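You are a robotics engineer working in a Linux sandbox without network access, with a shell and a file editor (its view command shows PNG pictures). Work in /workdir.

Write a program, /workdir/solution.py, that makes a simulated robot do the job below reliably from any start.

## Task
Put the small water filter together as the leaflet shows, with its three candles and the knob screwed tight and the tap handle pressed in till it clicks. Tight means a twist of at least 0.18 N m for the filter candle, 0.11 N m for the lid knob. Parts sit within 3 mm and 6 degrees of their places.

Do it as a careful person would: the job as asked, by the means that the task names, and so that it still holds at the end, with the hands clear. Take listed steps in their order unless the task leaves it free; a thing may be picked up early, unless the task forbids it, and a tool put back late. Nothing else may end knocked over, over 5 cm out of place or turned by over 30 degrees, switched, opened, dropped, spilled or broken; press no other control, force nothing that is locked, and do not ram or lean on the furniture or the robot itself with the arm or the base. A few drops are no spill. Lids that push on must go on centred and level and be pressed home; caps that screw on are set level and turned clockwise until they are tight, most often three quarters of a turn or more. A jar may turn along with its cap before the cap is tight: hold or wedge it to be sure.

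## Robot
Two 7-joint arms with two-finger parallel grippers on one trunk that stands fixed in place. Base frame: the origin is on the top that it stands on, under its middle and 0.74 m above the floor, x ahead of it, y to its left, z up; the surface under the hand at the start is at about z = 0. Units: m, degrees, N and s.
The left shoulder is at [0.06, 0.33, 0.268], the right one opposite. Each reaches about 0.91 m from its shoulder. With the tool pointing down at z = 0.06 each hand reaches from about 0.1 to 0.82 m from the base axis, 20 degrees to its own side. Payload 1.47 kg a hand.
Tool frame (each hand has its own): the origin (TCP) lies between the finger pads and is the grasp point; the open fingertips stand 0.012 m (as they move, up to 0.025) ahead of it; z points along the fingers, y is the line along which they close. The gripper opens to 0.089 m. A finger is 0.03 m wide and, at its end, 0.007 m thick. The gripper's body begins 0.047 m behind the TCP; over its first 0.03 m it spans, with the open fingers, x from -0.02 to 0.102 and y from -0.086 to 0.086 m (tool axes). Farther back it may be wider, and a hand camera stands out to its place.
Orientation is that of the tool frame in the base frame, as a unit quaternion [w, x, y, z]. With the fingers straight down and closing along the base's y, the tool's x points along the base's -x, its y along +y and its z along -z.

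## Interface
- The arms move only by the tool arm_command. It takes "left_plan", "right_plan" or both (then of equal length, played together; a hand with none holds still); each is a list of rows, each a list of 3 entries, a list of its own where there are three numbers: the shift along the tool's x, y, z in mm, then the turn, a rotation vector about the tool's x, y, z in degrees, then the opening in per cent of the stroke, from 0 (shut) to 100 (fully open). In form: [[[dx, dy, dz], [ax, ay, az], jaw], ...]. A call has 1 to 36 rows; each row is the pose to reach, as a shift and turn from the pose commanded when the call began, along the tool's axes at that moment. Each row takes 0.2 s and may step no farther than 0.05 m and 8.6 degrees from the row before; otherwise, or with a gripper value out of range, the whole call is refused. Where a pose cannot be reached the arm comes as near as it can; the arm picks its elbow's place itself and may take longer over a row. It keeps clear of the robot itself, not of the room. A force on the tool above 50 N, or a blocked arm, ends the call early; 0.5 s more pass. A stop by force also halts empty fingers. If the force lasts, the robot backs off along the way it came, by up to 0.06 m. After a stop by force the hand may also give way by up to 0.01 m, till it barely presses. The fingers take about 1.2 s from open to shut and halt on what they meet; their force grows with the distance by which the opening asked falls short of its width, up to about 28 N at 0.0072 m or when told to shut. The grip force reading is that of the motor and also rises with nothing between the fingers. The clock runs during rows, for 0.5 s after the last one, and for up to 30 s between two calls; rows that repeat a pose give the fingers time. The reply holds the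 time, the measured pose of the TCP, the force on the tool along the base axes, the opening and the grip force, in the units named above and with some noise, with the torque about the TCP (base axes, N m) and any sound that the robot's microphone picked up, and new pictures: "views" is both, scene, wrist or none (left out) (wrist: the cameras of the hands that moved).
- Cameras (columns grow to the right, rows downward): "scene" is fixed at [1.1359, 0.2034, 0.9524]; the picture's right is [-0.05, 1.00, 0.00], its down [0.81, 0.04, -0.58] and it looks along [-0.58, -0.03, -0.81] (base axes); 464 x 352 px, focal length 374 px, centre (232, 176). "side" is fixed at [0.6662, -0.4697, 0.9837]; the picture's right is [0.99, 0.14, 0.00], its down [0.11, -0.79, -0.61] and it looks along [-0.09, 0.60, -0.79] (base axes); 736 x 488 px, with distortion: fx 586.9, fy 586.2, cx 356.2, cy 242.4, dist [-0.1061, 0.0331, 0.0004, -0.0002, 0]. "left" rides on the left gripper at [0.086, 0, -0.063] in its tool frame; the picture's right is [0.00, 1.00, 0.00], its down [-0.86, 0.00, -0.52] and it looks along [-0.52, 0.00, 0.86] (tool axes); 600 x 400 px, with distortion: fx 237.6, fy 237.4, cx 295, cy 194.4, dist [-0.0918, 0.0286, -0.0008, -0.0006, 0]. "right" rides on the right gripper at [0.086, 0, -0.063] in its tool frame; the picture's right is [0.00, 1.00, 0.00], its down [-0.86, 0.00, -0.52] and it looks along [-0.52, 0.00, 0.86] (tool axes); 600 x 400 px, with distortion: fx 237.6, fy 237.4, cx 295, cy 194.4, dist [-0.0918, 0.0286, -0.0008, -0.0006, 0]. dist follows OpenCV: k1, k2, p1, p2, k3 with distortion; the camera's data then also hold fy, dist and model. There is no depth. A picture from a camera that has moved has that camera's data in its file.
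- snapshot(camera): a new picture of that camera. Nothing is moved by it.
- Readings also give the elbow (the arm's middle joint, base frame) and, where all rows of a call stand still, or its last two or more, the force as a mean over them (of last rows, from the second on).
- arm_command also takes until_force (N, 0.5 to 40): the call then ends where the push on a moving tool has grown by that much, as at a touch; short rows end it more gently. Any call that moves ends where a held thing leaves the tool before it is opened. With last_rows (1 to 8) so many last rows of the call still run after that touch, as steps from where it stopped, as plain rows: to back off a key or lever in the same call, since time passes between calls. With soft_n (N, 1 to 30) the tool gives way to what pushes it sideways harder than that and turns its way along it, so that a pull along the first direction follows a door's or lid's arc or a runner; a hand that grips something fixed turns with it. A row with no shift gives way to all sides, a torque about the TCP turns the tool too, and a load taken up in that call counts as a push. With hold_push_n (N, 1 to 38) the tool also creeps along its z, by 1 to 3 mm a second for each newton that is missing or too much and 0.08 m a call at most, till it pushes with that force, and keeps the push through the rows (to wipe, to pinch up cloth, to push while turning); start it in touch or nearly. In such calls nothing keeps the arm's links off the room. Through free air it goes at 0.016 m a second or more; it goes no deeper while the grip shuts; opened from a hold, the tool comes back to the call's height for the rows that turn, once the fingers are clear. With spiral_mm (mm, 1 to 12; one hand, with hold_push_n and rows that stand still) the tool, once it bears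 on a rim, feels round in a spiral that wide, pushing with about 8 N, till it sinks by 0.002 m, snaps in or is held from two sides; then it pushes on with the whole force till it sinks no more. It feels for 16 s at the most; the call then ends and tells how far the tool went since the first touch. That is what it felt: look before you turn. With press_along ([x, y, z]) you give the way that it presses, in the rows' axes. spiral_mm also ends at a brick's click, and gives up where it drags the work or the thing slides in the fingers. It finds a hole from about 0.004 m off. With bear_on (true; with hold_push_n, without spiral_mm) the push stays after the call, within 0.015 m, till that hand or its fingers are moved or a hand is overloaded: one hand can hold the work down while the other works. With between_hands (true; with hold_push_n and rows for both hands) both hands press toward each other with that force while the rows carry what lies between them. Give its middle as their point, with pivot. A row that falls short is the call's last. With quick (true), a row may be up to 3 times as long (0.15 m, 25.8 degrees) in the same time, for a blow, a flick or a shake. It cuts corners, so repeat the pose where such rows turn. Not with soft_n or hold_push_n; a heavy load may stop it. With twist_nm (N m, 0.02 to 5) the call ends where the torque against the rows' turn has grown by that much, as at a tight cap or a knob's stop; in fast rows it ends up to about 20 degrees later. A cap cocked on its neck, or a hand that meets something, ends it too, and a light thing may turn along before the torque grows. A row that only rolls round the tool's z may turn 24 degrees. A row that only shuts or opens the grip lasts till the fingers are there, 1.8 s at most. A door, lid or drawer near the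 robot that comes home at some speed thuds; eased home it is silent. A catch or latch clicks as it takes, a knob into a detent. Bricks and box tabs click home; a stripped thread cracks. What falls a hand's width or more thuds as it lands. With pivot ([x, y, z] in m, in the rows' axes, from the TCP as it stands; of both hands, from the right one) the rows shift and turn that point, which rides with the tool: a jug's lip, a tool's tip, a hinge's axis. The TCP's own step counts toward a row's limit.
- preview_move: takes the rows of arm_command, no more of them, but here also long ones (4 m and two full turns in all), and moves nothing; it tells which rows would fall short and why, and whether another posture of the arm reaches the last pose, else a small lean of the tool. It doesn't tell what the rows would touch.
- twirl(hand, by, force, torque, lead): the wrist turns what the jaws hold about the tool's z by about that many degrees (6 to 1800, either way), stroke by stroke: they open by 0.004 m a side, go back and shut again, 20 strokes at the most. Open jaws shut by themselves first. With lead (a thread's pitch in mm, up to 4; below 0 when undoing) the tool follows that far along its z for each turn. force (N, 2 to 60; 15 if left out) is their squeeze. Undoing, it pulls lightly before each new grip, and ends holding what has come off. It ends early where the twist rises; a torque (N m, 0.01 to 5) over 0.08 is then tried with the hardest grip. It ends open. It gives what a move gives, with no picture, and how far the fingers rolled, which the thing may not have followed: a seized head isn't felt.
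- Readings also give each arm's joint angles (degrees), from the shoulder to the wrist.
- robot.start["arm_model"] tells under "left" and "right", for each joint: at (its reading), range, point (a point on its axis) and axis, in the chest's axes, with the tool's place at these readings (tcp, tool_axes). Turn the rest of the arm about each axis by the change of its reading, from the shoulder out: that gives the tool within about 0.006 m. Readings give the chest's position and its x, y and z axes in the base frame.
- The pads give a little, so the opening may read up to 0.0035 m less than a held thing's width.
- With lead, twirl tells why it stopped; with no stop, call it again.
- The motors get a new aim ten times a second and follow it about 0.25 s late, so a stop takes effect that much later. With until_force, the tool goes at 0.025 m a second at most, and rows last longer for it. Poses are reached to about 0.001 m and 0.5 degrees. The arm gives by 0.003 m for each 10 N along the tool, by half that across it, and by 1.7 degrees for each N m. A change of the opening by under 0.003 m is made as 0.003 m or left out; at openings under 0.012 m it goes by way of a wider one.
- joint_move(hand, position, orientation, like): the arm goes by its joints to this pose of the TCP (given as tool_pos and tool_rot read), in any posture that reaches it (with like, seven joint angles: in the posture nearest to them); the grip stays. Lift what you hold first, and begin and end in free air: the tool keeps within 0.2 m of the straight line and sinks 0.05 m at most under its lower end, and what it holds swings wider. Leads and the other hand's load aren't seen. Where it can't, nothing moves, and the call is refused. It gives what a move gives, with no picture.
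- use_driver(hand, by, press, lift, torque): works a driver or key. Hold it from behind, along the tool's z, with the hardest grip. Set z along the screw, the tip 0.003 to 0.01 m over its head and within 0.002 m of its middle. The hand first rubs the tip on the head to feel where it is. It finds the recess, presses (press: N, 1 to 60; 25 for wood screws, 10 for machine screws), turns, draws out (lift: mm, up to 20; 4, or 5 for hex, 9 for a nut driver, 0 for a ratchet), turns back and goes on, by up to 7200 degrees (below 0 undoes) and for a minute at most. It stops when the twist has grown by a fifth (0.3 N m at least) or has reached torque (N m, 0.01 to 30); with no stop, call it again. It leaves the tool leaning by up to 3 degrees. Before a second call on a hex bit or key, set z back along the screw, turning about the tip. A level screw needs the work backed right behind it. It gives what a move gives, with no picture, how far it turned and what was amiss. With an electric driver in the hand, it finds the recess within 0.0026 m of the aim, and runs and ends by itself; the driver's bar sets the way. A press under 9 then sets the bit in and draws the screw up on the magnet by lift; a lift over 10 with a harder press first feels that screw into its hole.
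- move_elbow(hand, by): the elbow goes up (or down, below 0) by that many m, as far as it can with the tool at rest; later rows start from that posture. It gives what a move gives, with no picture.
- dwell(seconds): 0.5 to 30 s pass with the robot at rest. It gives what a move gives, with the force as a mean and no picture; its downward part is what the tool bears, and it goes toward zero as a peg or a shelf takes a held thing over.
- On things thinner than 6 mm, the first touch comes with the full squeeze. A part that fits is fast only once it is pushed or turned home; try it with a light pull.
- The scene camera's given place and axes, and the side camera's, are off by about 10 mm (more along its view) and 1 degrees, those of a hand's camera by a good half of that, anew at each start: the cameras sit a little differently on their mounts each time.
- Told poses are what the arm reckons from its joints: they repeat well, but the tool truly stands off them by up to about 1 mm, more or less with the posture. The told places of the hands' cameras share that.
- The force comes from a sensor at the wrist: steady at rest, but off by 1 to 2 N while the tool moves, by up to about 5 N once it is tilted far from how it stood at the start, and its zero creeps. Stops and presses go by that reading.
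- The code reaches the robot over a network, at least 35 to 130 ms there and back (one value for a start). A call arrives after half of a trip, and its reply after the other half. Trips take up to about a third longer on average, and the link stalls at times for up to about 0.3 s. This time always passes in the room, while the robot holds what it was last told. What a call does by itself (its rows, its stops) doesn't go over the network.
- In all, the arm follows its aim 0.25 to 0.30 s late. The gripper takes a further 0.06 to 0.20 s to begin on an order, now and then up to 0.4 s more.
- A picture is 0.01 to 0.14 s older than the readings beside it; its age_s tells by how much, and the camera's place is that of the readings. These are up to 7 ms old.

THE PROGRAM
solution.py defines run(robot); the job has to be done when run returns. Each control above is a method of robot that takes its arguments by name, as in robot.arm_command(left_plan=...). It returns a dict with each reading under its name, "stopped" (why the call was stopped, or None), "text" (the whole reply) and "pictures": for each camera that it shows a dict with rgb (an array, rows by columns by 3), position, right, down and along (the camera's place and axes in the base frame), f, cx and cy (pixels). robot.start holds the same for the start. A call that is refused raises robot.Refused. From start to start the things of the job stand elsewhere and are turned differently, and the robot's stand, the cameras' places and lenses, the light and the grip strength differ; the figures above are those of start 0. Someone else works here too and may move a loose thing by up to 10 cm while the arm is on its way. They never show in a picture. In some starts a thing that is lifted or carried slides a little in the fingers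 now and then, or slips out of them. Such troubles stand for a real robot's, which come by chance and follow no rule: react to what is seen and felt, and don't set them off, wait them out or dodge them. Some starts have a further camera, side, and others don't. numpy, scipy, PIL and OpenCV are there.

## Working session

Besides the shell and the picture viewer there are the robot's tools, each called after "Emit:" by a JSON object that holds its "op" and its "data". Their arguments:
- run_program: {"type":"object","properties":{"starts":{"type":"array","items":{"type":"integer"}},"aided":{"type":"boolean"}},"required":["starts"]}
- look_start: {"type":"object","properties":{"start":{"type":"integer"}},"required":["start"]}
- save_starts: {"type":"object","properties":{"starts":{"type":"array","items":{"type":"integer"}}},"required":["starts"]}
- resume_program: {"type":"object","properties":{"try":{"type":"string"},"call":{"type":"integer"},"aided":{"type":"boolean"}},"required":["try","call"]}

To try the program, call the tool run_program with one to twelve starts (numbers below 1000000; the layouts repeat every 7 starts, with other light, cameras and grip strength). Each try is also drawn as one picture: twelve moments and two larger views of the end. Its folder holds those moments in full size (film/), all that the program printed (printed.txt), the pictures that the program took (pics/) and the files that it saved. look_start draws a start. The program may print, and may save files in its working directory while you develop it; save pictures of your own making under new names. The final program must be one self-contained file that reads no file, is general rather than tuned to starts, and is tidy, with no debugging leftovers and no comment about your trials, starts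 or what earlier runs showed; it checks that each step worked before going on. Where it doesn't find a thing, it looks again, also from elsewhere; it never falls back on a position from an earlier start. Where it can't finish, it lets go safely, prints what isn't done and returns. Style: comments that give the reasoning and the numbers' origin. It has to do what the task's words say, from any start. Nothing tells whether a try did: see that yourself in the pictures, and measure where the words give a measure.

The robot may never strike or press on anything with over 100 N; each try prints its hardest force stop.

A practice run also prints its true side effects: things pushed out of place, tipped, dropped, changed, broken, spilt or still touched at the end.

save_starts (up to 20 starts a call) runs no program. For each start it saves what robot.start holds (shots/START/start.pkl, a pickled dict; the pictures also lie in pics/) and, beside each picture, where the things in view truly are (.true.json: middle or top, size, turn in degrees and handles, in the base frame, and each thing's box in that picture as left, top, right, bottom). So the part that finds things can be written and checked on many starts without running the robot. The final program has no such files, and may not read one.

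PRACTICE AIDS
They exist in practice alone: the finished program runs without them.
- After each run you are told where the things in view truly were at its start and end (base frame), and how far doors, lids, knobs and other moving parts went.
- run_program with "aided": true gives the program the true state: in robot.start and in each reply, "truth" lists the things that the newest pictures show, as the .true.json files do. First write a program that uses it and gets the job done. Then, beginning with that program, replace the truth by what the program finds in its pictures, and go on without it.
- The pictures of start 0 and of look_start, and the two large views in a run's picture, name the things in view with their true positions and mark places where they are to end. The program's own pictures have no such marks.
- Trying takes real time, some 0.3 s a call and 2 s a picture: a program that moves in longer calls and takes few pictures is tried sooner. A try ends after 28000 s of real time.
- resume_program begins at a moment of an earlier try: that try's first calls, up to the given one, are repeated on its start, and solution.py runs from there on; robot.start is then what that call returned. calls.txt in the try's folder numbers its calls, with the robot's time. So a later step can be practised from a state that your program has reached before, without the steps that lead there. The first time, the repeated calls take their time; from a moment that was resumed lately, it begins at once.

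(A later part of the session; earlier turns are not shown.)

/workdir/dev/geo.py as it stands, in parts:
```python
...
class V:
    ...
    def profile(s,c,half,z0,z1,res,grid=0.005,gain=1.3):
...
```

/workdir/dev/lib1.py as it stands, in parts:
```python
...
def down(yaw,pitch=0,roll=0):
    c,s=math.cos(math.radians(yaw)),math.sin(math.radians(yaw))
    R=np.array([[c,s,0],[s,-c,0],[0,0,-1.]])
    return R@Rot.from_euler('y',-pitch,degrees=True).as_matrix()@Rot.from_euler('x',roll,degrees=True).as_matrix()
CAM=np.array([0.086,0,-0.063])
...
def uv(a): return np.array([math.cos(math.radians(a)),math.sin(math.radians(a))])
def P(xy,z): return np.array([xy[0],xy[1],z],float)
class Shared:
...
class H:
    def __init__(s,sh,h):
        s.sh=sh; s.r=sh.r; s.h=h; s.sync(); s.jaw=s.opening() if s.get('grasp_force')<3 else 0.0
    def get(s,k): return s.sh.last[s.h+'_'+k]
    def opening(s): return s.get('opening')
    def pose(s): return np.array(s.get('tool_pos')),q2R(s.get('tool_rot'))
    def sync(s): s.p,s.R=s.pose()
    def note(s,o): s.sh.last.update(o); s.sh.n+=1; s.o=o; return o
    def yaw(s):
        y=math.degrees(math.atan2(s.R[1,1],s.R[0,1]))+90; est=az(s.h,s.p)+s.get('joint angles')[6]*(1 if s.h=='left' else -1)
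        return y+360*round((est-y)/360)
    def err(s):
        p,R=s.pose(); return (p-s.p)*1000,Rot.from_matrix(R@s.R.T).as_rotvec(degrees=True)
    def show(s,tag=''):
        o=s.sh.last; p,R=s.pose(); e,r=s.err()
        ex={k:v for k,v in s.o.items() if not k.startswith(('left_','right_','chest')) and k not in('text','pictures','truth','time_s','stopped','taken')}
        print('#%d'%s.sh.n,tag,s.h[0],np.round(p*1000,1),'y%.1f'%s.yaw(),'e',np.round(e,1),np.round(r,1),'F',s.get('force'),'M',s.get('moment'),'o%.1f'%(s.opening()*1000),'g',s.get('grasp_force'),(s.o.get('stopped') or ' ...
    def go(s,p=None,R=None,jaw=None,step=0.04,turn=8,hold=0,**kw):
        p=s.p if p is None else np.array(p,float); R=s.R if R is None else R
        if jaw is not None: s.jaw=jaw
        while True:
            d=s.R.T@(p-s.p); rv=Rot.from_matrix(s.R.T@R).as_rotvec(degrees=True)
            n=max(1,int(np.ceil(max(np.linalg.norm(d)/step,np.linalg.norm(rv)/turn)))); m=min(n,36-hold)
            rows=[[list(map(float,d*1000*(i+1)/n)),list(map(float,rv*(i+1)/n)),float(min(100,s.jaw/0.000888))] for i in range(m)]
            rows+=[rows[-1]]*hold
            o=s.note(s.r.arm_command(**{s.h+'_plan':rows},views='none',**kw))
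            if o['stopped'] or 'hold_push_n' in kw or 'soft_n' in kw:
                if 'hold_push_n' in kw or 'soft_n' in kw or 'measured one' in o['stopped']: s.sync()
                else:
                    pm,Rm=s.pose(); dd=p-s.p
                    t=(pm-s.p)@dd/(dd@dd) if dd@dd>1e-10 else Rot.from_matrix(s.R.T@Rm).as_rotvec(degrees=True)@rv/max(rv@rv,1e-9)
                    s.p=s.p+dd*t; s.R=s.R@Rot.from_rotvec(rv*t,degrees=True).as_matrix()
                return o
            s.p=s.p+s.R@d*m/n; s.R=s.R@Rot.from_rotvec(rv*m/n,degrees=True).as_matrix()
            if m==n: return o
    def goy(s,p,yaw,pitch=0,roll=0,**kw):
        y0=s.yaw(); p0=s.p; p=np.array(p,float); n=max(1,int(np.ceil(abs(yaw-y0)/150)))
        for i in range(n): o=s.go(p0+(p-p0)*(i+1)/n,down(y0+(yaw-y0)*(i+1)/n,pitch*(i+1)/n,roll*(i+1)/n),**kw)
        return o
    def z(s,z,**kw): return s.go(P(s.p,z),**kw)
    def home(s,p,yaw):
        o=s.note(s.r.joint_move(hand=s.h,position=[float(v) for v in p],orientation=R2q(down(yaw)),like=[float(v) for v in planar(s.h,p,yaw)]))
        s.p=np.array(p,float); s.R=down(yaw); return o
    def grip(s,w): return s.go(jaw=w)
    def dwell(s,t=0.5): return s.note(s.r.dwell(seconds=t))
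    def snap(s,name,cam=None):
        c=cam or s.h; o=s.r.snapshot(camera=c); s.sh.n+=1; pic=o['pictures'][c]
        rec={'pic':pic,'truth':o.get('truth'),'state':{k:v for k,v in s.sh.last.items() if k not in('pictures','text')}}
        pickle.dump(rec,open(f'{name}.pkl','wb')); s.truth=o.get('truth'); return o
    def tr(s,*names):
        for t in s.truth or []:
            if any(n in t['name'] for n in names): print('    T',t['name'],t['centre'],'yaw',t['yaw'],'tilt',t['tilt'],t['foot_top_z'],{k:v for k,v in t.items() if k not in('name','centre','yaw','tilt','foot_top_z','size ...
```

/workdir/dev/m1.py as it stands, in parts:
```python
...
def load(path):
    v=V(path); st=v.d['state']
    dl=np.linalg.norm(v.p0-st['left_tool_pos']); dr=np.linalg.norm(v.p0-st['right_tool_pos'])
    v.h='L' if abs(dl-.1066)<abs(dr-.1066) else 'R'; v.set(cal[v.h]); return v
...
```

```bash
cd /workdir/runs/006_start0; sed -e "s/{\"left j.*//; s/{'stops.*//; s/{\"right j.*//; s/the force on the tool changed by as much.*/UF/" printed.txt | cut -c1-260; grep -o "{.*" printed.txt | head -12 | cut -c1-250
```

```text
#1 a r [ 349.7 -330.8  300.1] y180.0 e [-0.3 -0.8  0.1] [ 0.1 -0.  -0. ] F [0.1, 0.2, 0.0] M [-0.03, 0.01, 0.0] o88.8 g 0.0  
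#2 b r [ 350.  -330.   300.1] y180.0 e [0.  0.  0.1] [ 0.   0.1 -0. ] F [0.1, 0.1, 0.1] M [-0.01, 0.02, 0.0] o88.8 g 0.0  
#3 c r [ 350.  -330.1  300.1] y180.0 e [ 0.  -0.1  0.1] [ 0.   0.1 -0. ] F [0.0, 0.0, 0.2] M [-0.01, -0.01, 0.0] o88.8 g 0.1  
#4 home r [ 450.5 -149.7  299.8] y-90.0 e [ 0.5  0.3 -0.2] [-0.1  0.2 -0.2] F [0.1, 0.2, 0.1] M [-0.04, 0.0, 0.0] o88.8 g 0.0  
#5 b r [ 450.4 -149.8  299.9] y-90.0 e [ 0.4  0.2 -0.1] [-0.1  0.2 -0.2] F [0.1, 0.1, 0.1] M [-0.02, 0.02, 0.0] o88.8 g 0.1  
#6 small r [ 450.5 -149.8  299.9] y-90.0 e [ 0.2  0.2 -0.1] [-0.1  0.2 -0.2] F [0.1, 0.1, 0.2] M [-0.02, 0.0, -0.01] o88.8 g 0.1  
#7 small r [ 450.5 -149.8  299.9] y-90.0 e [-0.1  0.2 -0.1] [-0.1  0.2 -0.2] F [0.2, 0.0, 0.1] M [-0.01, 0.02, 0.0] o88.8 g 0.1  
#8 small r [ 450.5 -149.8  299.9] y-90.0 e [-0.1 -0.3 -0.1] [-0.1  0.2 -0.2] F [0.0, 0.1, 0.0] M [-0.03, 0.0, 0.0] o88.8 g 0.1  
#9 small r [ 450.5 -149.8  299.9] y-90.0 e [-0.1 -0.3  0.4] [-0.1  0.2 -0.2] F [0.2, 0.1, 0.0] M [-0.02, 0.02, -0.01] o88.8 g 0.0  
#10 small r [ 449.  -149.8  300. ] y-90.0 e [ 0.4 -0.3  0.5] [-0.1  0.2 -0.2] F [0.1, -0.1, 0.0] M [0.01, 0.01, 0.0] o88.8 g 0.0  
#11 side r [519.9  28.9 329.4] y-90.0 e [-0.1  0.3  0.1] [ 0.  -0.1 -0. ] F [-1.2, 0.4, 0.2] M [-0.05, -0.06, -0.18] o88.8 g 0.1  
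#13 home l [550.2 250.2 300.1] y30.0 e [0.2 0.2 0.1] [-0.1  0.1  0. ] F [0.1, 0.1, -0.2] M [-0.03, 0.01, 0.0] o88.8 g 0.1  
#17 handle l [513.  243.   48.2] y-60.0 e [0.  0.3 0.2] [0.1 0.1 0.3] F [0.1, 0.0, -0.1] M [0.02, 0.02, 0.0] o30.4 g 0.0  
#18 grip l [512.8 243.1  48.1] y-60.0 e [-0.2  0.4  0.1] [ 0.1  0.1 -0. ] F [0.2, 0.0, -0.1] M [0.01, 0.04, 0.0] o10.0 g 27.8  
#21 up l [519.6 124.5 328.1] y90.0 e [-0.4 -0.5  0.1] [ 0.2 -0.1  0.2] F [0.0, 0.1, -0.1] M [-0.02, 0.0, 0.0] o10.0 g 27.7  
#31 down l [513.4 242.5  48.1] y-60.0 e [ 0.4 -0.2  0. ] [-0.2 -0.1  0.3] F [-0.1, 0.0, 0.4] M [0.01, 0.01, 0.0] o10.0 g 27.4 stopped in row 1 (left hand): UF
#37 knob l [561.6 202.3  52.3] y0.0 e [ 0.1 -0.4  0. ] [-0.   0.1 -0.1] F [-0.1, 0.0, 0.9] M [0.03, -0.01, 0.0] o50.1 g 0.1 stopped in row 1 (left hand): UF
#38 grip l [561.4 202.5  52. ] y0.0 e [-0.1 -0.2 -0.3] [ 0.1  0.  -0. ] F [0.0, 0.0, 0.0] M [0.0, 0.01, 0.01] o0.0 g 22.4  
#41 up l [519.4 125.2 316.9] y90.0 e [-0.6  0.2 -0.1] [ 0.1 -0.1  0.1] F [0.0, 0.1, -0.2] M [-0.02, -0.01, -0.01] o0.0 g 22.9  
#47 down l [561.2 201.9  45.7] y0.1 e [ 0.3 -0.3  0. ] [ 0.  -0.   0.1] F [0.2, -0.3, 1.0] M [0.01, -0.03, 0.0] o0.0 g 22.2 stopped in row 1 (left hand): UF
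#53 candle l [685.1 452.8  97.1] y-21.0 e [ 0.1  0.1 -0.9] [0.  0.  0.3] F [0.1, -0.2, -0.2] M [0.03, 0.0, 0.01] o50.1 g 0.1  
#54 grip l [685.  452.8  97.7] y-21.0 e [ 0.   0.1 -0.3] [0.  0.  0.3] F [-0.2, -0.1, -0.2] M [0.03, -0.04, 0.0] o27.9 g 28.3  
#57 up l [520.5 125.8 378. ] y90.0 e [ 0.5  0.8 -0. ] [-0.1  0.1  0. ] F [0.0, 0.0, -1.1] M [0.0, 0.0, 0.0] o27.9 g 28.2  
#63 down l [684.9 453.   97.6] y-21.0 e [-0.1  0.3  0. ] [-0.2  0.   0.3] F [0.1, -0.4, -0.1] M [0.02, -0.01, 0.01] o27.9 g 28.1 stopped in row 1 (left hand): UF
#69 cart l [586.9 431.   99.3] y-60.0 e [-0.1  0.3 -0.7] [0.  0.  0.3] F [0.0, 0.0, -0.1] M [0.0, -0.01, 0.01] o40.0 g 0.0  
#70 grip l [587.  431.   99.4] y-60.0 e [ 0.   0.3 -0.6] [ 0.1 -0.1  0.3] F [-0.1, -0.1, -0.2] M [0.03, -0.04, 0.01] o14.0 g 28.0  
#73 up l [519.8 129.6 380.2] y90.0 e [-0.2 -0.4  0.2] [-0.2  0.1  0.2] F [-0.3, -0.1, -2.1] M [0.02, -0.04, 0.02] o14.0 g 27.9  
#79 down l [586.4 430.8  99.6] y-60.0 e [-0.6  0.1  0. ] [-0.1  0.1 -0. ] F [0.1, -0.1, -1.6] M [0.01, 0.03, 0.0] o14.0 g 27.9 stopped in row 1 (left hand): UF
#85 plate l [617.9 287.1  41. ] y15.0 e [-0.1  0.4  0. ] [ 0.2  0.3 -0.1] F [0.2, -0.1, 0.1] M [0.02, 0.03, 0.01] o30.0 g 0.0  
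#86 grip l [617.8 287.2  41. ] y15.0 e [-0.2  0.5  0. ] [ 0.2  0.3 -0.1] F [0.0, 0.4, 0.5] M [0.03, 0.04, -0.02] o14.0 g 27.9  
#89 up l [520.  160.4 321.6] y90.0 e [0.  0.4 0.6] [-0.  -0.   0.2] F [0.3, 0.0, -1.7] M [-0.01, 0.04, -0.01] o14.0 g 27.5  
#95 down l [617.6 287.2  41.4] y15.0 e [-0.4  0.5  0. ] [-0.1  0.1  0.3] F [0.3, 0.1, -1.8] M [-0.02, 0.06, 0.0] o14.0 g 28.0 stopped in row 1 (left hand): UF
#101 lid l [741.5 173.8  53. ] y-0.0 e [-13.5  11.1   0. ] [-0.1  0.   1.4] F [0.0, -0.2, 0.2] M [-0.03, 0.0, -0.01] o40.4 g 0.1 stopped in row 1 (left hand): UF
#102 grip l [742.3 174.3  55. ] y-0.0 e [-12.7  11.6   2. ] [ 0.  -0.1  1.4] F [0.3, -1.2, 2.7] M [0.02, -0.01, 0.01] o7.5 g 27.4  
#105 up l [507.1 166.4 326.4] y90.0 e [-12.9   6.4   0.4] [-0.2 -0.1  1.3] F [0.1, -0.1, -1.6] M [0.0, 0.02, 0.0] o7.5 g 27.8  
#111 down l [734.5 173.8  55.2] y-0.0 e [-20.5  11.1   0. ] [ 0.  -0.2  4.4] F [-0.2, -0.1, 0.1] M [0.03, -0.03, 0.01] o7.5 g 27.7 stopped in row 1 (left hand): UF
{"right joints allow a turn about the tool's z of": [360.0, -80.0]}
{"right joints allow a turn about the tool's z of": [60.0, -290.0]}
{"right joints allow a turn about the tool's z of": [60.0, -290.0]}
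{"right joints allow a turn about the tool's z of": [60.0, -290.0]}
{"right joints allow a turn about the tool's z of": [60.0, -290.0]}
{"right joints allow a turn about the tool's z of": [60.0, -290.0]}
{"right joints allow a turn about the tool's z of": [110.0, -240.0]}
{"left joints allow a turn about the tool's z of": [170.0, -260.0]}
{"left joints allow a turn about the tool's z of": [170.0, -260.0]}
{"left joints allow a turn about the tool's z of": [290.0, -60.0]}
{"left joints allow a turn about the tool's z of": [170.0, -260.0], 'stopped in row 1 (left hand)': "the force on the tool changed by as much as was asked; the commanded pose now lies on the row's line, as far along as the tool got"}
{"left joints allow a turn about the tool's z of": [230.0, -200.0], 'stopped in row 1 (left hand)': "the force on the tool changed by as much as was asked; the commanded pose now lies on the row's line, as far along as the tool got"}
```

```bash
cd /workdir/runs/006_start0; grep -n "stops so far" printed.txt | head -1 | cut -c1-60; cat calls.txt | sed -n 36,60p | tr '\n' ';'; cd /workdir/dev; cat > m3.py <<'EOF'
from m1 import *
D='/workdir/runs/006_start0/'
ims=[]
for n,half,z0,z1 in [('handle_side',.025,-.055,-.005),('handle_side2',.025,-.055,-.005),('handle_under',.025,-.055,-.005),('handle_under2',.025,-.055,-.005),('candle_side',.05,-.105,-.005),('candle_under',.025,-.125,-.075),('cart_side',.05,-.11,-.01),('cart_under',.05,-.14,-.04)]:
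    v=load(D+n); p=np.array(v.d['state']['left_tool_pos']); v.p=v.p-[0,0,p[2]]
    ims.append(cv2.resize(v.profile(p,half,z0,z1,half/250,gain=1.5),(500,500)))
r1=np.vstack([np.hstack(ims[:4]),np.hstack(ims[4:])]); ims=[]
for n,half,z0,z1 in [('plate_side',.08,-.06,0),('plate_under',.08,-.08,-.02),('lid_side',.08,-.07,-.01),('lid_under',.08,-.09,-.03)]:
    v=load(D+n); p=np.array(v.d['state']['left_tool_pos']); v.p=v.p-[0,0,p[2]]
    ims.append(cv2.resize(v.profile(p,half,z0,z1,half/500,gain=1.5),(1000,375)))
cv2.imwrite('/workdir/tmp/a.png',np.vstack([r1,np.hstack(ims[:2]),np.hstack(ims[2:])]))
EOF
python3 m3.py
```

```text
20:#47 down l [561.2 201.9  45.7] y0.1 e [ 0.3 -0.3  0. ] [ 
36 53.7 s snapshot;37 55.3 s arm_command;38 56.9 s arm_command;39 58.5 s arm_command;40 58.6 s snapshot;41 61.7 s arm_command;42 61.8 s snapshot;43 62.8 s arm_command;44 62.9 s snapshot;45 66.0 s arm_command;46 67.9 s arm_command;47 68.9 s arm_command;48 70.5 s arm_command;49 72.0 s arm_command;50 74.0 s arm_command;51 75.0 s arm_command;52 75.1 s snapshot;53 77.0 s arm_command;54 78.4 s arm_command;55 79.8 s arm_command;56 79.9 s snapshot;57 83.3 s arm_command;58 83.4 s snapshot;59 84.5 s arm_command;60 84.6 s snapshot;
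```

View /workdir/tmp/a.png

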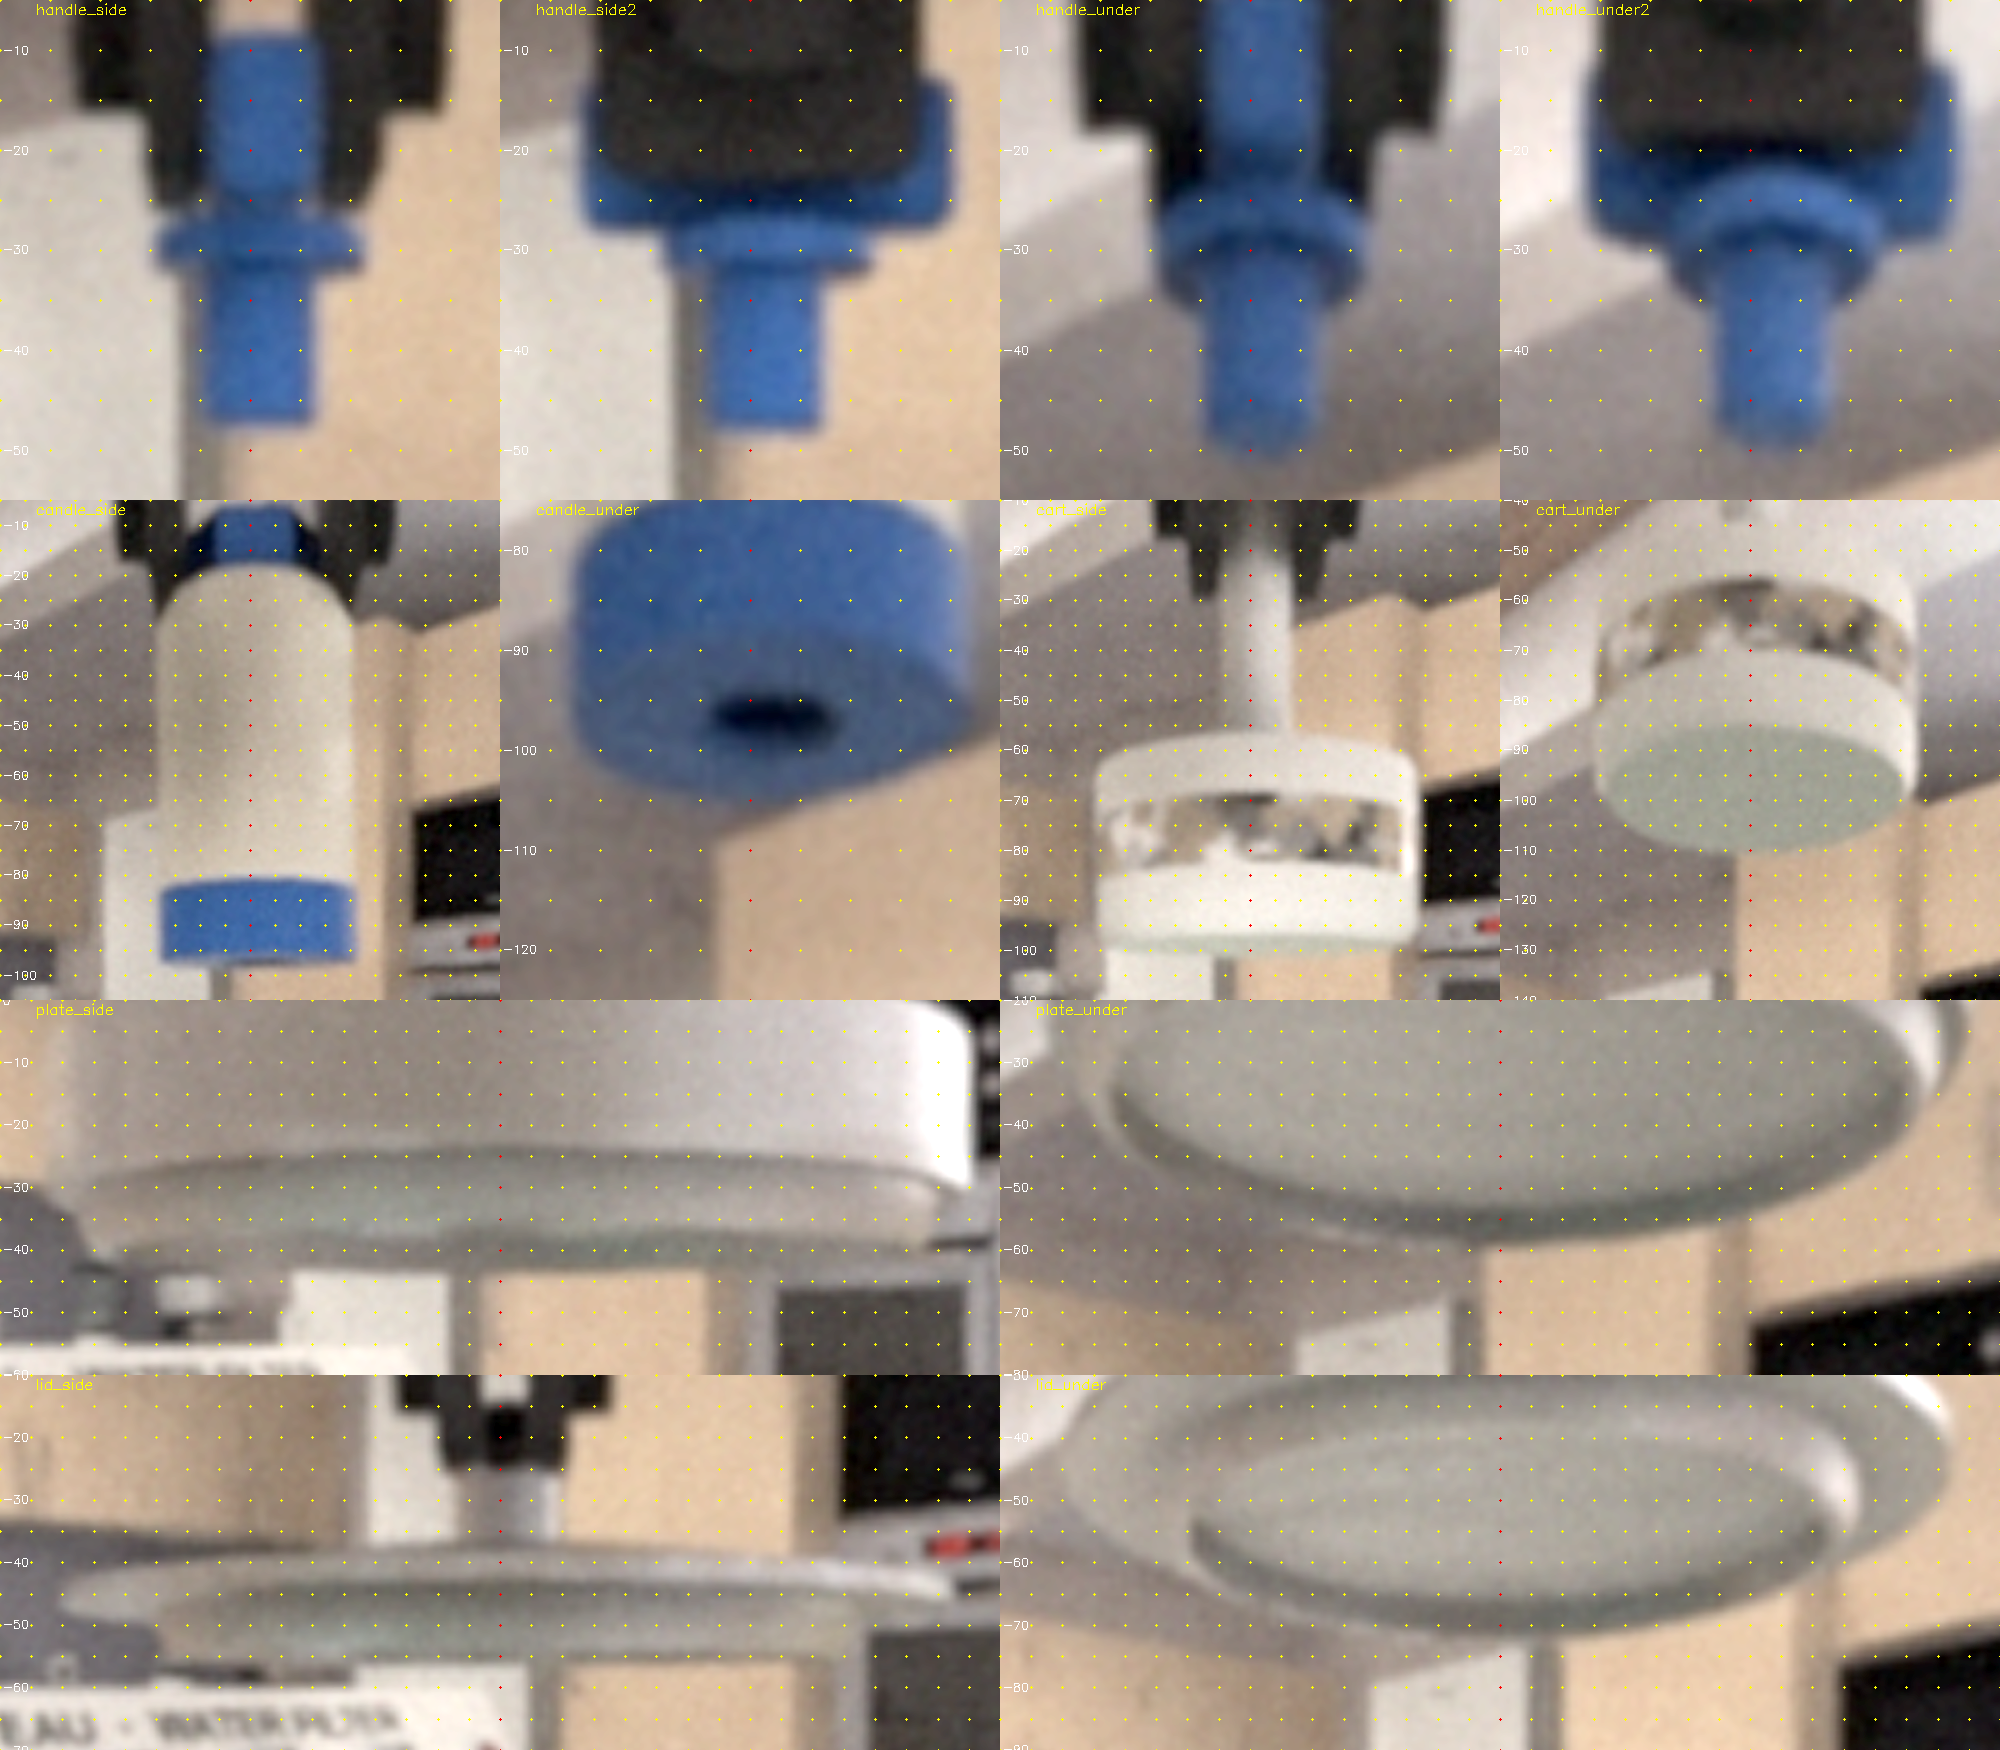

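```bash
cd /workdir/dev
python3 - <<'EOF'
s=open('lib1.py').read()
s=s.replace("""and k not in('text','pictures','truth','time_s','stopped','taken')}""","""and k not in('text','pictures','truth','time_s','stopped','taken','stops so far') and 'allow' not in k and not k.startswith('stopped in')}""")
s=s.replace("(s.o.get('stopped') or '')[:200]","(s.o.get('stopped') or '').replace('the force on the tool changed by as much as was asked','UF').split('; the commanded')[0][:300]")
open('lib1.py','w').write(s)
EOF
cat > e5.py <<'EOF'
def run(robot):
    sh=Shared(robot); L=H(sh,'left'); R=H(sh,'right')
    R.go([0.35,-0.33,0.3]); R.home([0.45,-0.2,0.3],-90)
    Rr=down(-90,30); cam=np.array([0.45,-0.2,0.30]); R.go(cam-Rr@CAM,Rr)
    L.z(0.36); L.home([0.55,0.25,0.3],30)
    off=np.array([-.001,.0007]); C=np.array([.4187,.1033]); tap=np.array([.5126,.0327]); ta=-37
    # handle
    xy=np.array([.514,.242])+off
    L.goy(P(xy,.15),30,jaw=.052); L.z(.07); L.snap('h_pre'); L.z(.022+.0242,until_force=5); L.grip(0); L.show('grip'); L.snap('h_grip'); L.z(.19)
    L.goy(P(tap,.19),ta); L.z(.12); L.snap('h_over'); L.tr('handle','tank')
    L.z(.085,until_force=4); L.show('touch'); L.snap('h_touch'); L.tr('handle','tank')
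    for f in (8,14,20,28):
        L.z(.08,until_force=f); L.show('press%d'%f); print(L.o['text'][-300:] if f==8 else ''); R.snap('h_press%d'%f); R.tr('handle','tank')
    L.grip(.052); L.z(.2); L.snap('h_done'); L.tr('handle','tank')
    # cartridge
    xy=np.array([.588,.43])+off
    L.goy(P(xy,.2),-60,jaw=.04); L.z(.072+.025,until_force=5); L.grip(0); L.show('grip'); L.z(.26)
    L.goy(P(C,.26),-30); L.snap('c_over'); L.z(.15); L.snap('c_low'); L.z(.09,until_force=5); L.show('cart down'); L.grip(.03); L.z(.22); L.snap('c_done'); L.tr('cart','tank')
    # plate
    xy=np.array([.6181,.2869])
    L.goy(P(xy,.2),-15.5,jaw=.03); L.z(.016+.025,until_force=5); L.grip(0); L.show('grip'); L.z(.21)
    L.goy(P(C,.21),ta+60-120); L.snap('p_over'); L.z(.185); L.snap('p_low'); L.z(.155,until_force=5); L.show('plate down'); L.grip(.03); L.z(.24); L.snap('p_done'); L.tr('plate','tank')
    for y in (30,-60):
        L.goy(P(C,.23),y); L.snap('p_done%d'%y)
EOF
cat lib1.py e5.py > ../solution.py
```

```text
(no output)
```

Emit:
{"op": "run_program", "data": {"starts": [0], "aided": true}}

```text
start 0: the program ran to its end; ended at 86 s after 56 calls; force stops 0; side effects: none; picture: runs/007_start0/film.png
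truly, at the start (base frame, m): small filter tank middle [0.443, 0.085, 0.068], turned 53.0 degrees; mineral cartridge middle [0.588, 0.43, 0.049], turned 140.0 degrees; candle plate middle [0.619, 0.286, 0.017], turned 135.0 degrees; candle seal middle [0.594, -0.023, 0.004], turned 19.0 degrees; candle seal middle [0.598, 0.112, 0.004], turned -60.0 degrees; candle seal middle [0.654, 0.0, 0.004], turned 139.0 degrees; large gasket middle [0.177, 0.011, 0.029], turned -53.0 degrees; upper chamber middle [0.35, -0.079, 0.058], turned -53.0 degrees; strainer middle [0.177, 0.011, 0.012], turned -53.0 degrees; small filter lid middle [0.756, 0.162, 0.022], turned -137.0 degrees; tap handle middle [0.514, 0.242, 0.018], turned -60.0 degrees; filter candle middle [0.633, 0.504, 0.043], turned 162.0 degrees; filter candle middle [0.686, 0.452, 0.043], turned 159.0 degrees; filter candle middle [0.45, 0.276, 0.043], turned -55.0 degrees; lid knob middle [0.562, 0.202, 0.011], turned -45.0 degrees; water filter leaflet middle [0.4, 0.522, 0.133], turned 55.0 degrees
truly, at the end (base frame, m): small filter tank middle [0.443, 0.085, 0.068], turned 53.0 degrees; mineral cartridge middle [0.421, 0.102, 0.073], turned 170.0 degrees; candle plate middle [0.618, 0.281, 0.017], turned 132.0 degrees; candle seal middle [0.594, -0.023, 0.004], turned 19.0 degrees; candle seal middle [0.598, 0.112, 0.004], turned -60.0 degrees; candle seal middle [0.654, 0.0, 0.004], turned 139.0 degrees; large gasket middle [0.177, 0.011, 0.029], turned -53.0 degrees; upper chamber middle [0.35, -0.079, 0.058], turned -53.0 degrees; strainer middle [0.177, 0.011, 0.012], turned -53.0 degrees; small filter lid middle [0.756, 0.162, 0.022], turned -137.0 degrees; tap handle middle [0.514, 0.031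, 0.065], turned -127.0 degrees; filter candle middle [0.633, 0.504, 0.043], turned 162.0 degrees; filter candle middle [0.686, 0.452, 0.043], turned 159.0 degrees; filter candle middle [0.45, 0.276, 0.043], turned -55.0 degrees; lid knob middle [0.562, 0.202, 0.011], turned -45.0 degrees; water filter leaflet middle [0.4, 0.522, 0.133], turned 55.0 degrees
lt 1 [0.047, 0.084] 
#18 press8 l [513.4  31.6  93.2] y-37.0 e [ 0.8 -1.1  0. ] [-0.  -0.1  0.1] F [-1.6, 0.7, 4.2] M [0.06, 0.03, -0.01] o38.0 g 27.8 stopped in row 1 (left hand): UF 
he tool's z of: [210.0, -210.0]
chest position: [0.0001, 0.0, 0.268]
chest axes: [[1.0, 0.0, 0.0001], [0.0, 1.0, 0.0], [-0.0001, 0.0, 1.0]]
stopped in row 1 (left hand): the force on the tool changed by as much as was asked; the commanded pose now lies on the row's line, as far along as the tool got
    T small filter tank [0.443, 0.085, 0.068] yaw 53.0 tilt 0 [0.0, 0.136] 
    T tap handle [0.515, 0.031, 0.065] yaw -127.0 tilt 1 [0.047, 0.083] 
#20 press14 l [516.5  29.5  87. ] y-37.0 e [ 3.9 -3.2  7. ] [-0.5 -0.8  0. ] F [2.9, -2.8, 11.7] M [0.1, 0.07, 0.0] o38.0 g 28.1  

    T small filter tank [0.447, 0.082, 0.069] yaw 53.0 tilt 5 [-0.007, 0.145] 
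    T tap handle [0.518, 0.029, 0.059] yaw -127.0 tilt 1 [0.041, 0.077] 
#22 press20 l [516.5  29.5  87.1] y-37.0 e [ 3.9 -3.2  7.1] [-0.5 -0.8  0. ] F [2.9, -2.9, 11.5] M [0.12, 0.06, -0.01] o38.0 g 28.3  

    T small filter tank [0.447, 0.082, 0.069] yaw 53.0 tilt 5 [-0.007, 0.145] 
    T tap handle [0.518, 0.029, 0.059] yaw -127.0 tilt 1 [0.041, 0.077] 
#24 press28 l [516.5  29.5  87. ] y-37.0 e [ 3.9 -3.2  7. ] [-0.5 -0.8  0. ] F [2.9, -2.9, 11.6] M [0.11, 0.04, 0.0] o38.0 g 27.8  

    T small filter tank [0.447, 0.082, 0.069] yaw 53.0 tilt 5 [-0.007, 0.145] 
    T tap handle [0.518, 0.029, 0.059] yaw -127.0 tilt 1 [0.041, 0.077] 
    T small filter tank [0.443, 0.085, 0.068] yaw 53.0 tilt 0 [0.0, 0.135] 
    T tap handle [0.514, 0.031, 0.065] yaw -127.0 tilt 0 [0.047, 0.083] 
#31 grip l [587.  430.8  94.5] y-60.0 e [ 0.   0.1 -2.5] [-0.2  0.1  0.3] F [0.2, 0.3, -0.1] M [-0.03, 0.01, 0.01] o14.0 g 28.4  
#37 cart down l [418.7 103.1 118.6] y-30.0 e [ 0.  -0.2  0. ] [0.  0.1 0.1] F [1.1, -0.1, -2.5] M [-0.01, 0.03, 0.08] o14.0 g 27.2 stopped in row 2 (left hand): UF 
    T small filter tank [0.443, 0.085, 0.068] yaw 53.0 tilt 0 [0.0, 0.135] 
    T mineral cartridge [0.421, 0.102, 0.073] yaw 170.0 tilt 0 [0.024, 0.121] 
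#43 grip l [617.7 286.2  41.9] y-15.5 e [-0.4 -0.7  0.9] [0.  0.  0.2] F [-0.2, 0.0, 0.4] M [0.1, -0.04, 0.02] o14.0 g 27.7  
#49 plate down l [418.3 103.4 154.7] y-97.0 e [-0.4  0.1 -0.3] [-0.1 -0.1  0. ] F [-0.1, -0.2, -0.1] M [0.05, -0.01, 0.0] o0.0 g 21.8  
    T small filter tank [0.443, 0.085, 0.068] yaw 53.0 tilt 0 [0.0, 0.135] 
    T candle plate [0.618, 0.281, 0.017] yaw 132.0 tilt 0 [0.0, 0.034]
```

```bash
cd /workdir/runs/007_start0; head -6 printed.txt | cut -c1-250; cd /workdir/dev; cat > sh.py <<'EOF'
import sys,pickle,cv2,numpy as np
# sh.py rundir cols scale names... : mosaic of saved pictures
d=sys.argv[1]; cols=int(sys.argv[2]); sc=float(sys.argv[3]); ims=[]
for n in sys.argv[4:]:
    box=None
    if ':' in n: n,b=n.split(':'); box=list(map(int,b.split(',')))
    im=pickle.load(open(f'/workdir/runs/{d}/{n}.pkl','rb'))['pic']['rgb'][...,::-1]
    if box: im=im[box[1]:box[3],box[0]:box[2]]
    im=cv2.resize(im,(int(600*sc),int(400*sc)),interpolation=cv2.INTER_CUBIC); im=np.clip(255*(im/255.)**0.8*1.15,0,255).astype('uint8')
    cv2.putText(im,n,(5,18),0,0.6,(0,255,255),1); ims.append(im)
while len(ims)%cols: ims.append(ims[0]*0)
cv2.imwrite('/workdir/tmp/a.png',np.vstack([np.hstack(ims[i:i+cols]) for i in range(0,len(ims),cols)]))
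EOF
python3 sh.py 007_start0 3 0.9 h_pre h_grip h_over h_touch h_press14 c_over c_low c_done p_over
```

```text
#10 grip l [512.5 243.1  46.1] y30.0 e [-0.5  0.4 -0.1] [ 0.2  0.2 -0.2] F [-0.3, 0.3, 0.5] M [-0.02, -0.01, 0.0] o38.0 g 27.9  
    T small filter tank [0.443, 0.085, 0.068] yaw 53.0 tilt 0 [0.0, 0.135] 
    T tap handle [0.514, 0.032, 0.091] yaw -127.0 tilt 1 [0.073, 0.11] 
#16 touch l [512.7  32.   93.6] y-37.0 e [ 0.1 -0.7  0. ] [-0.1 -0.1  0.1] F [0.2, 0.0, 1.2] M [0.01, 0.03, 0.0] o38.0 g 28.4 stopped in row 1 (left hand): UF 
    T small filter tank [0.443, 0.085, 0.068] yaw 53.0 tilt 0 [0.0, 0.135] 
    T tap handle [0.514, 0.032, 0.065] yaw -127.0 tilt 1 [0.047, 0.084] 
```

View /workdir/tmp/a.png

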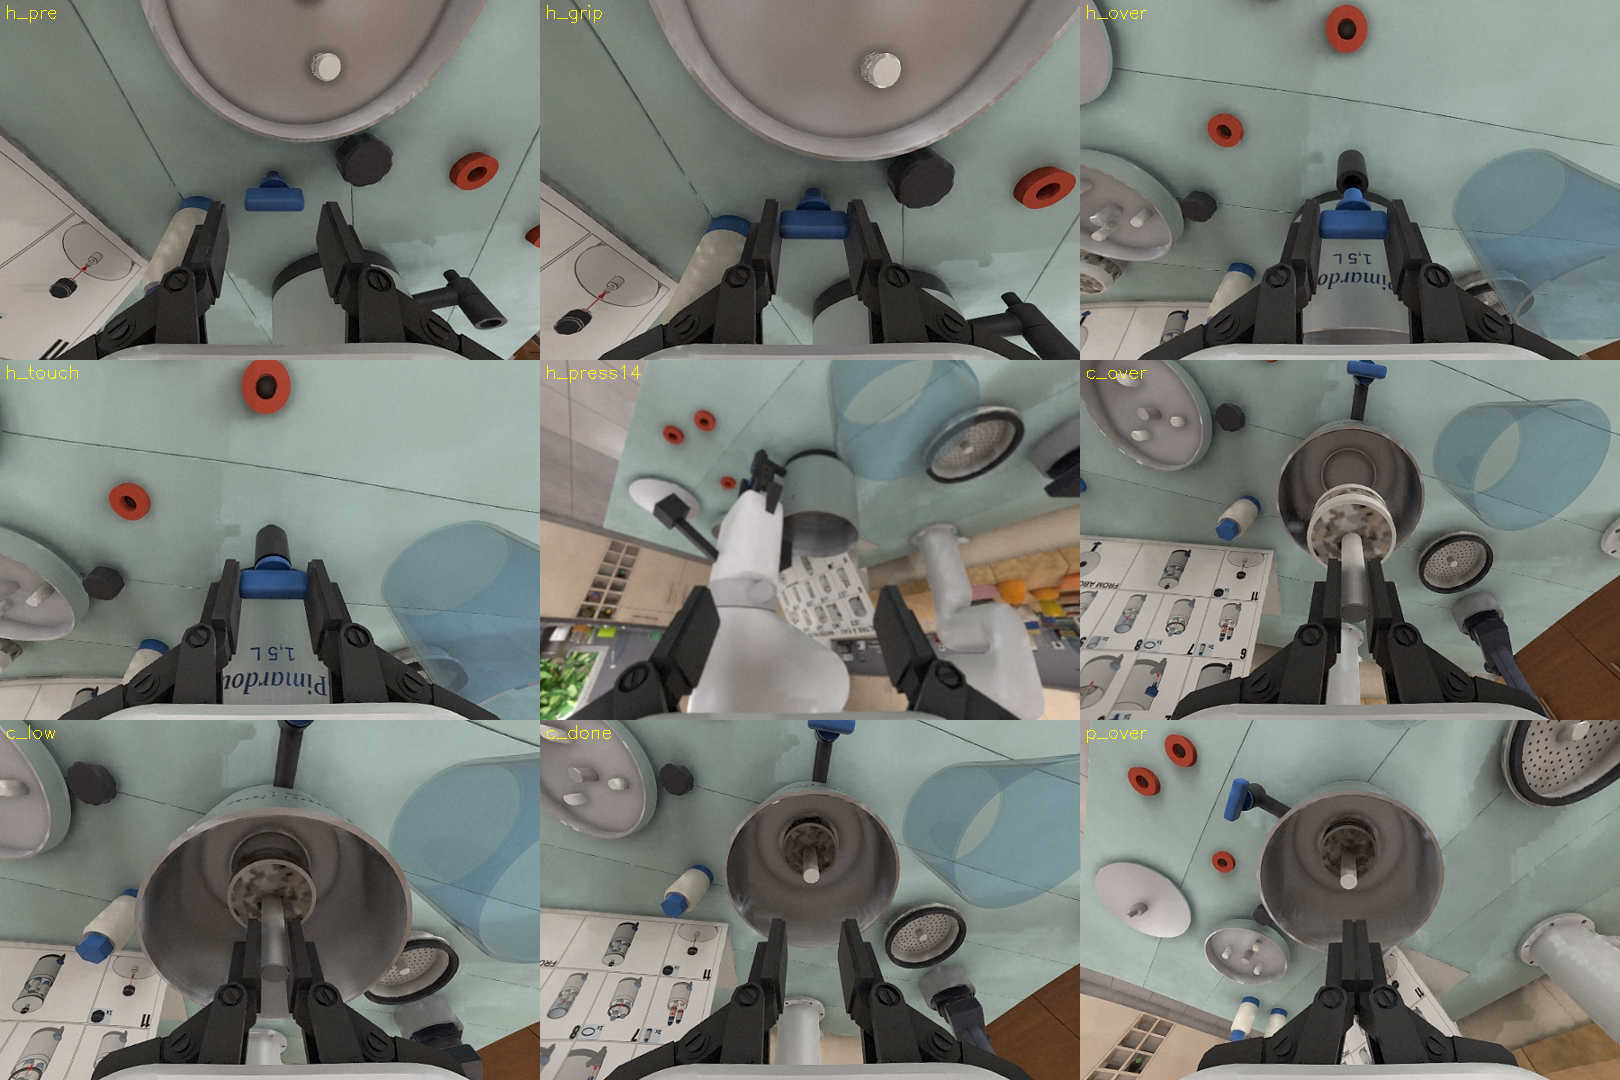

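```bash
cd /workdir/dev
python3 - <<'EOF'
s=open('lib1.py').read()
a=s.index("    def go(s,"); b=s.index("    def goy(")
s=s[:a]+'''    def go(s,p=None,R=None,jaw=None,step=0.04,turn=8,hold=0,**kw):
        still=p is None and R is None
        p=s.p if p is None else np.array(p,float); R=s.R if R is None else R
        if jaw is not None: s.jaw=jaw
        while True:
            pm,Rm=s.pose()
            d=Rm.T@(p-pm); rv=Rot.from_matrix(Rm.T@R).as_rotvec(degrees=True)
            if still: d*=0; rv*=0
            n=max(1,int(np.ceil(max(np.linalg.norm(d)/step,np.linalg.norm(rv)/turn)))); m=min(n,36-hold)
            rows=[[list(map(float,d*1000*(i+1)/n)),list(map(float,rv*(i+1)/n)),float(min(100,s.jaw/0.000888))] for i in range(m)]
            rows+=[rows[-1]]*hold
            o=s.note(s.r.arm_command(**{s.h+'_plan':rows},views='none',**kw)); s.p,s.R=p,R
            if o['stopped'] or 'hold_push_n' in kw:
                s.p=P(p,s.pose()[0][2]) if np.linalg.norm((s.pose()[0]-p)[:2])<.003 else s.pose()[0]
                if o['stopped'] and 'as much as was asked' not in o['stopped']: s.show('STOP')
                return o
            if m==n: return o
    def fine(s):
        s.dwell(0.5)
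        for i in range(2):
            e,r=s.err()
            if np.linalg.norm(e)<.35 and np.linalg.norm(r[:2])<.25: break
            s.go(s.p,s.R,hold=1)
    def pick(s,name,xy,yaw,z,op,zup,**kw):
        for k in range(3):
            s.goy(P(xy,zup),yaw,jaw=op); s.z(z+.03); s.fine(); s.snap(name+'_pre'); s.z(z,until_force=5); s.grip(0); s.show(name+' grip'); o=s.z(zup)
            if not o['stopped'] and s.opening()>.001: s.snap(name+'_held'); return
            s.grip(op); s.z(zup); s.snap('lost'); t=min([t for t in s.truth if name[:4] in t['name']],key=lambda t:np.linalg.norm(np.array(t['centre'][:2])-xy)); print(t)
            xy=np.array(t['centre'][:2])+s.off+kw.get('rel',0)
'''+s[b:]
s=s.replace("s.sync(); s.jaw=","s.off=np.array([-.0012,.0008] if h=='left' else [.0006,0]); s.o={}; s.sync(); s.R=down(s.yaw()) if s.R[2,2]<-.999 else s.R; s.jaw=")
open('lib1.py','w').write(s)
EOF
cat > e6.py <<'EOF'
def run(robot):
    sh=Shared(robot); L=H(sh,'left'); R=H(sh,'right')
    C=np.array([.4187,.1033]); tap=np.array([.5126,.0327]); ta=-37
    R.home([0.45,-0.25,0.3],0)
    L.grip(.052); L.z(.2); L.goy(P(C-.0705*uv(ta),.2),ta+180,jaw=0); L.z(.15,until_force=4); L.show('rim')
    L.go(hold=3,hold_push_n=15,bear_on=True); L.show('bear')
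    R.goy(P(tap-L.off+R.off,.2),ta,jaw=0); R.z(.125); R.show('over'); R.z(.1,until_force=4); R.show('touch')
    for f in (10,15,20,25,30,36):
        R.go(hold=3,hold_push_n=f); R.show('press%d'%f); L.show('  ')
        if R.o.get('sound') or 'click' in R.o['text']: print(R.o['text']); break
    R.z(.2); R.snap('h_done'); R.tr('handle','tank'); R.goy([.45,-.25,.3],0)
    L.z(.2); L.grip(.04)
    L.goy([.55,.3,.2],0)
    L.pick('cart',np.array([.588,.43])+L.off,-60,.097,.04,.2); L.z(.26)
    L.goy(P(C,.26),-30); L.z(.15); L.z(.09,until_force=5); L.show('cart down'); L.grip(.03); L.z(.22); L.snap('c_done'); L.tr('cart','tank')
    L.pick('plate',np.array([.6181,.2869]),-15.5,.041,.03,.21)
    L.goy(P(C,.21),ta+60-120); L.snap('p_over'); L.z(.185); L.fine(); L.snap('p_low'); L.z(.155,until_force=5); L.show('plate down'); L.grip(.03); L.z(.24); L.snap('p_done'); L.tr('plate','tank')
    for y in (30,-60):
        L.goy(P(C,.23),y); L.snap('p_done%d'%y)
EOF
cat lib1.py e6.py > ../solution.py; sed -n 14,18p ../runs/007_start0/calls.txt
```

```text
14 26.1 s arm_command
15 26.2 s snapshot
16 28.3 s arm_command
17 28.4 s snapshot
18 29.8 s arm_command
```

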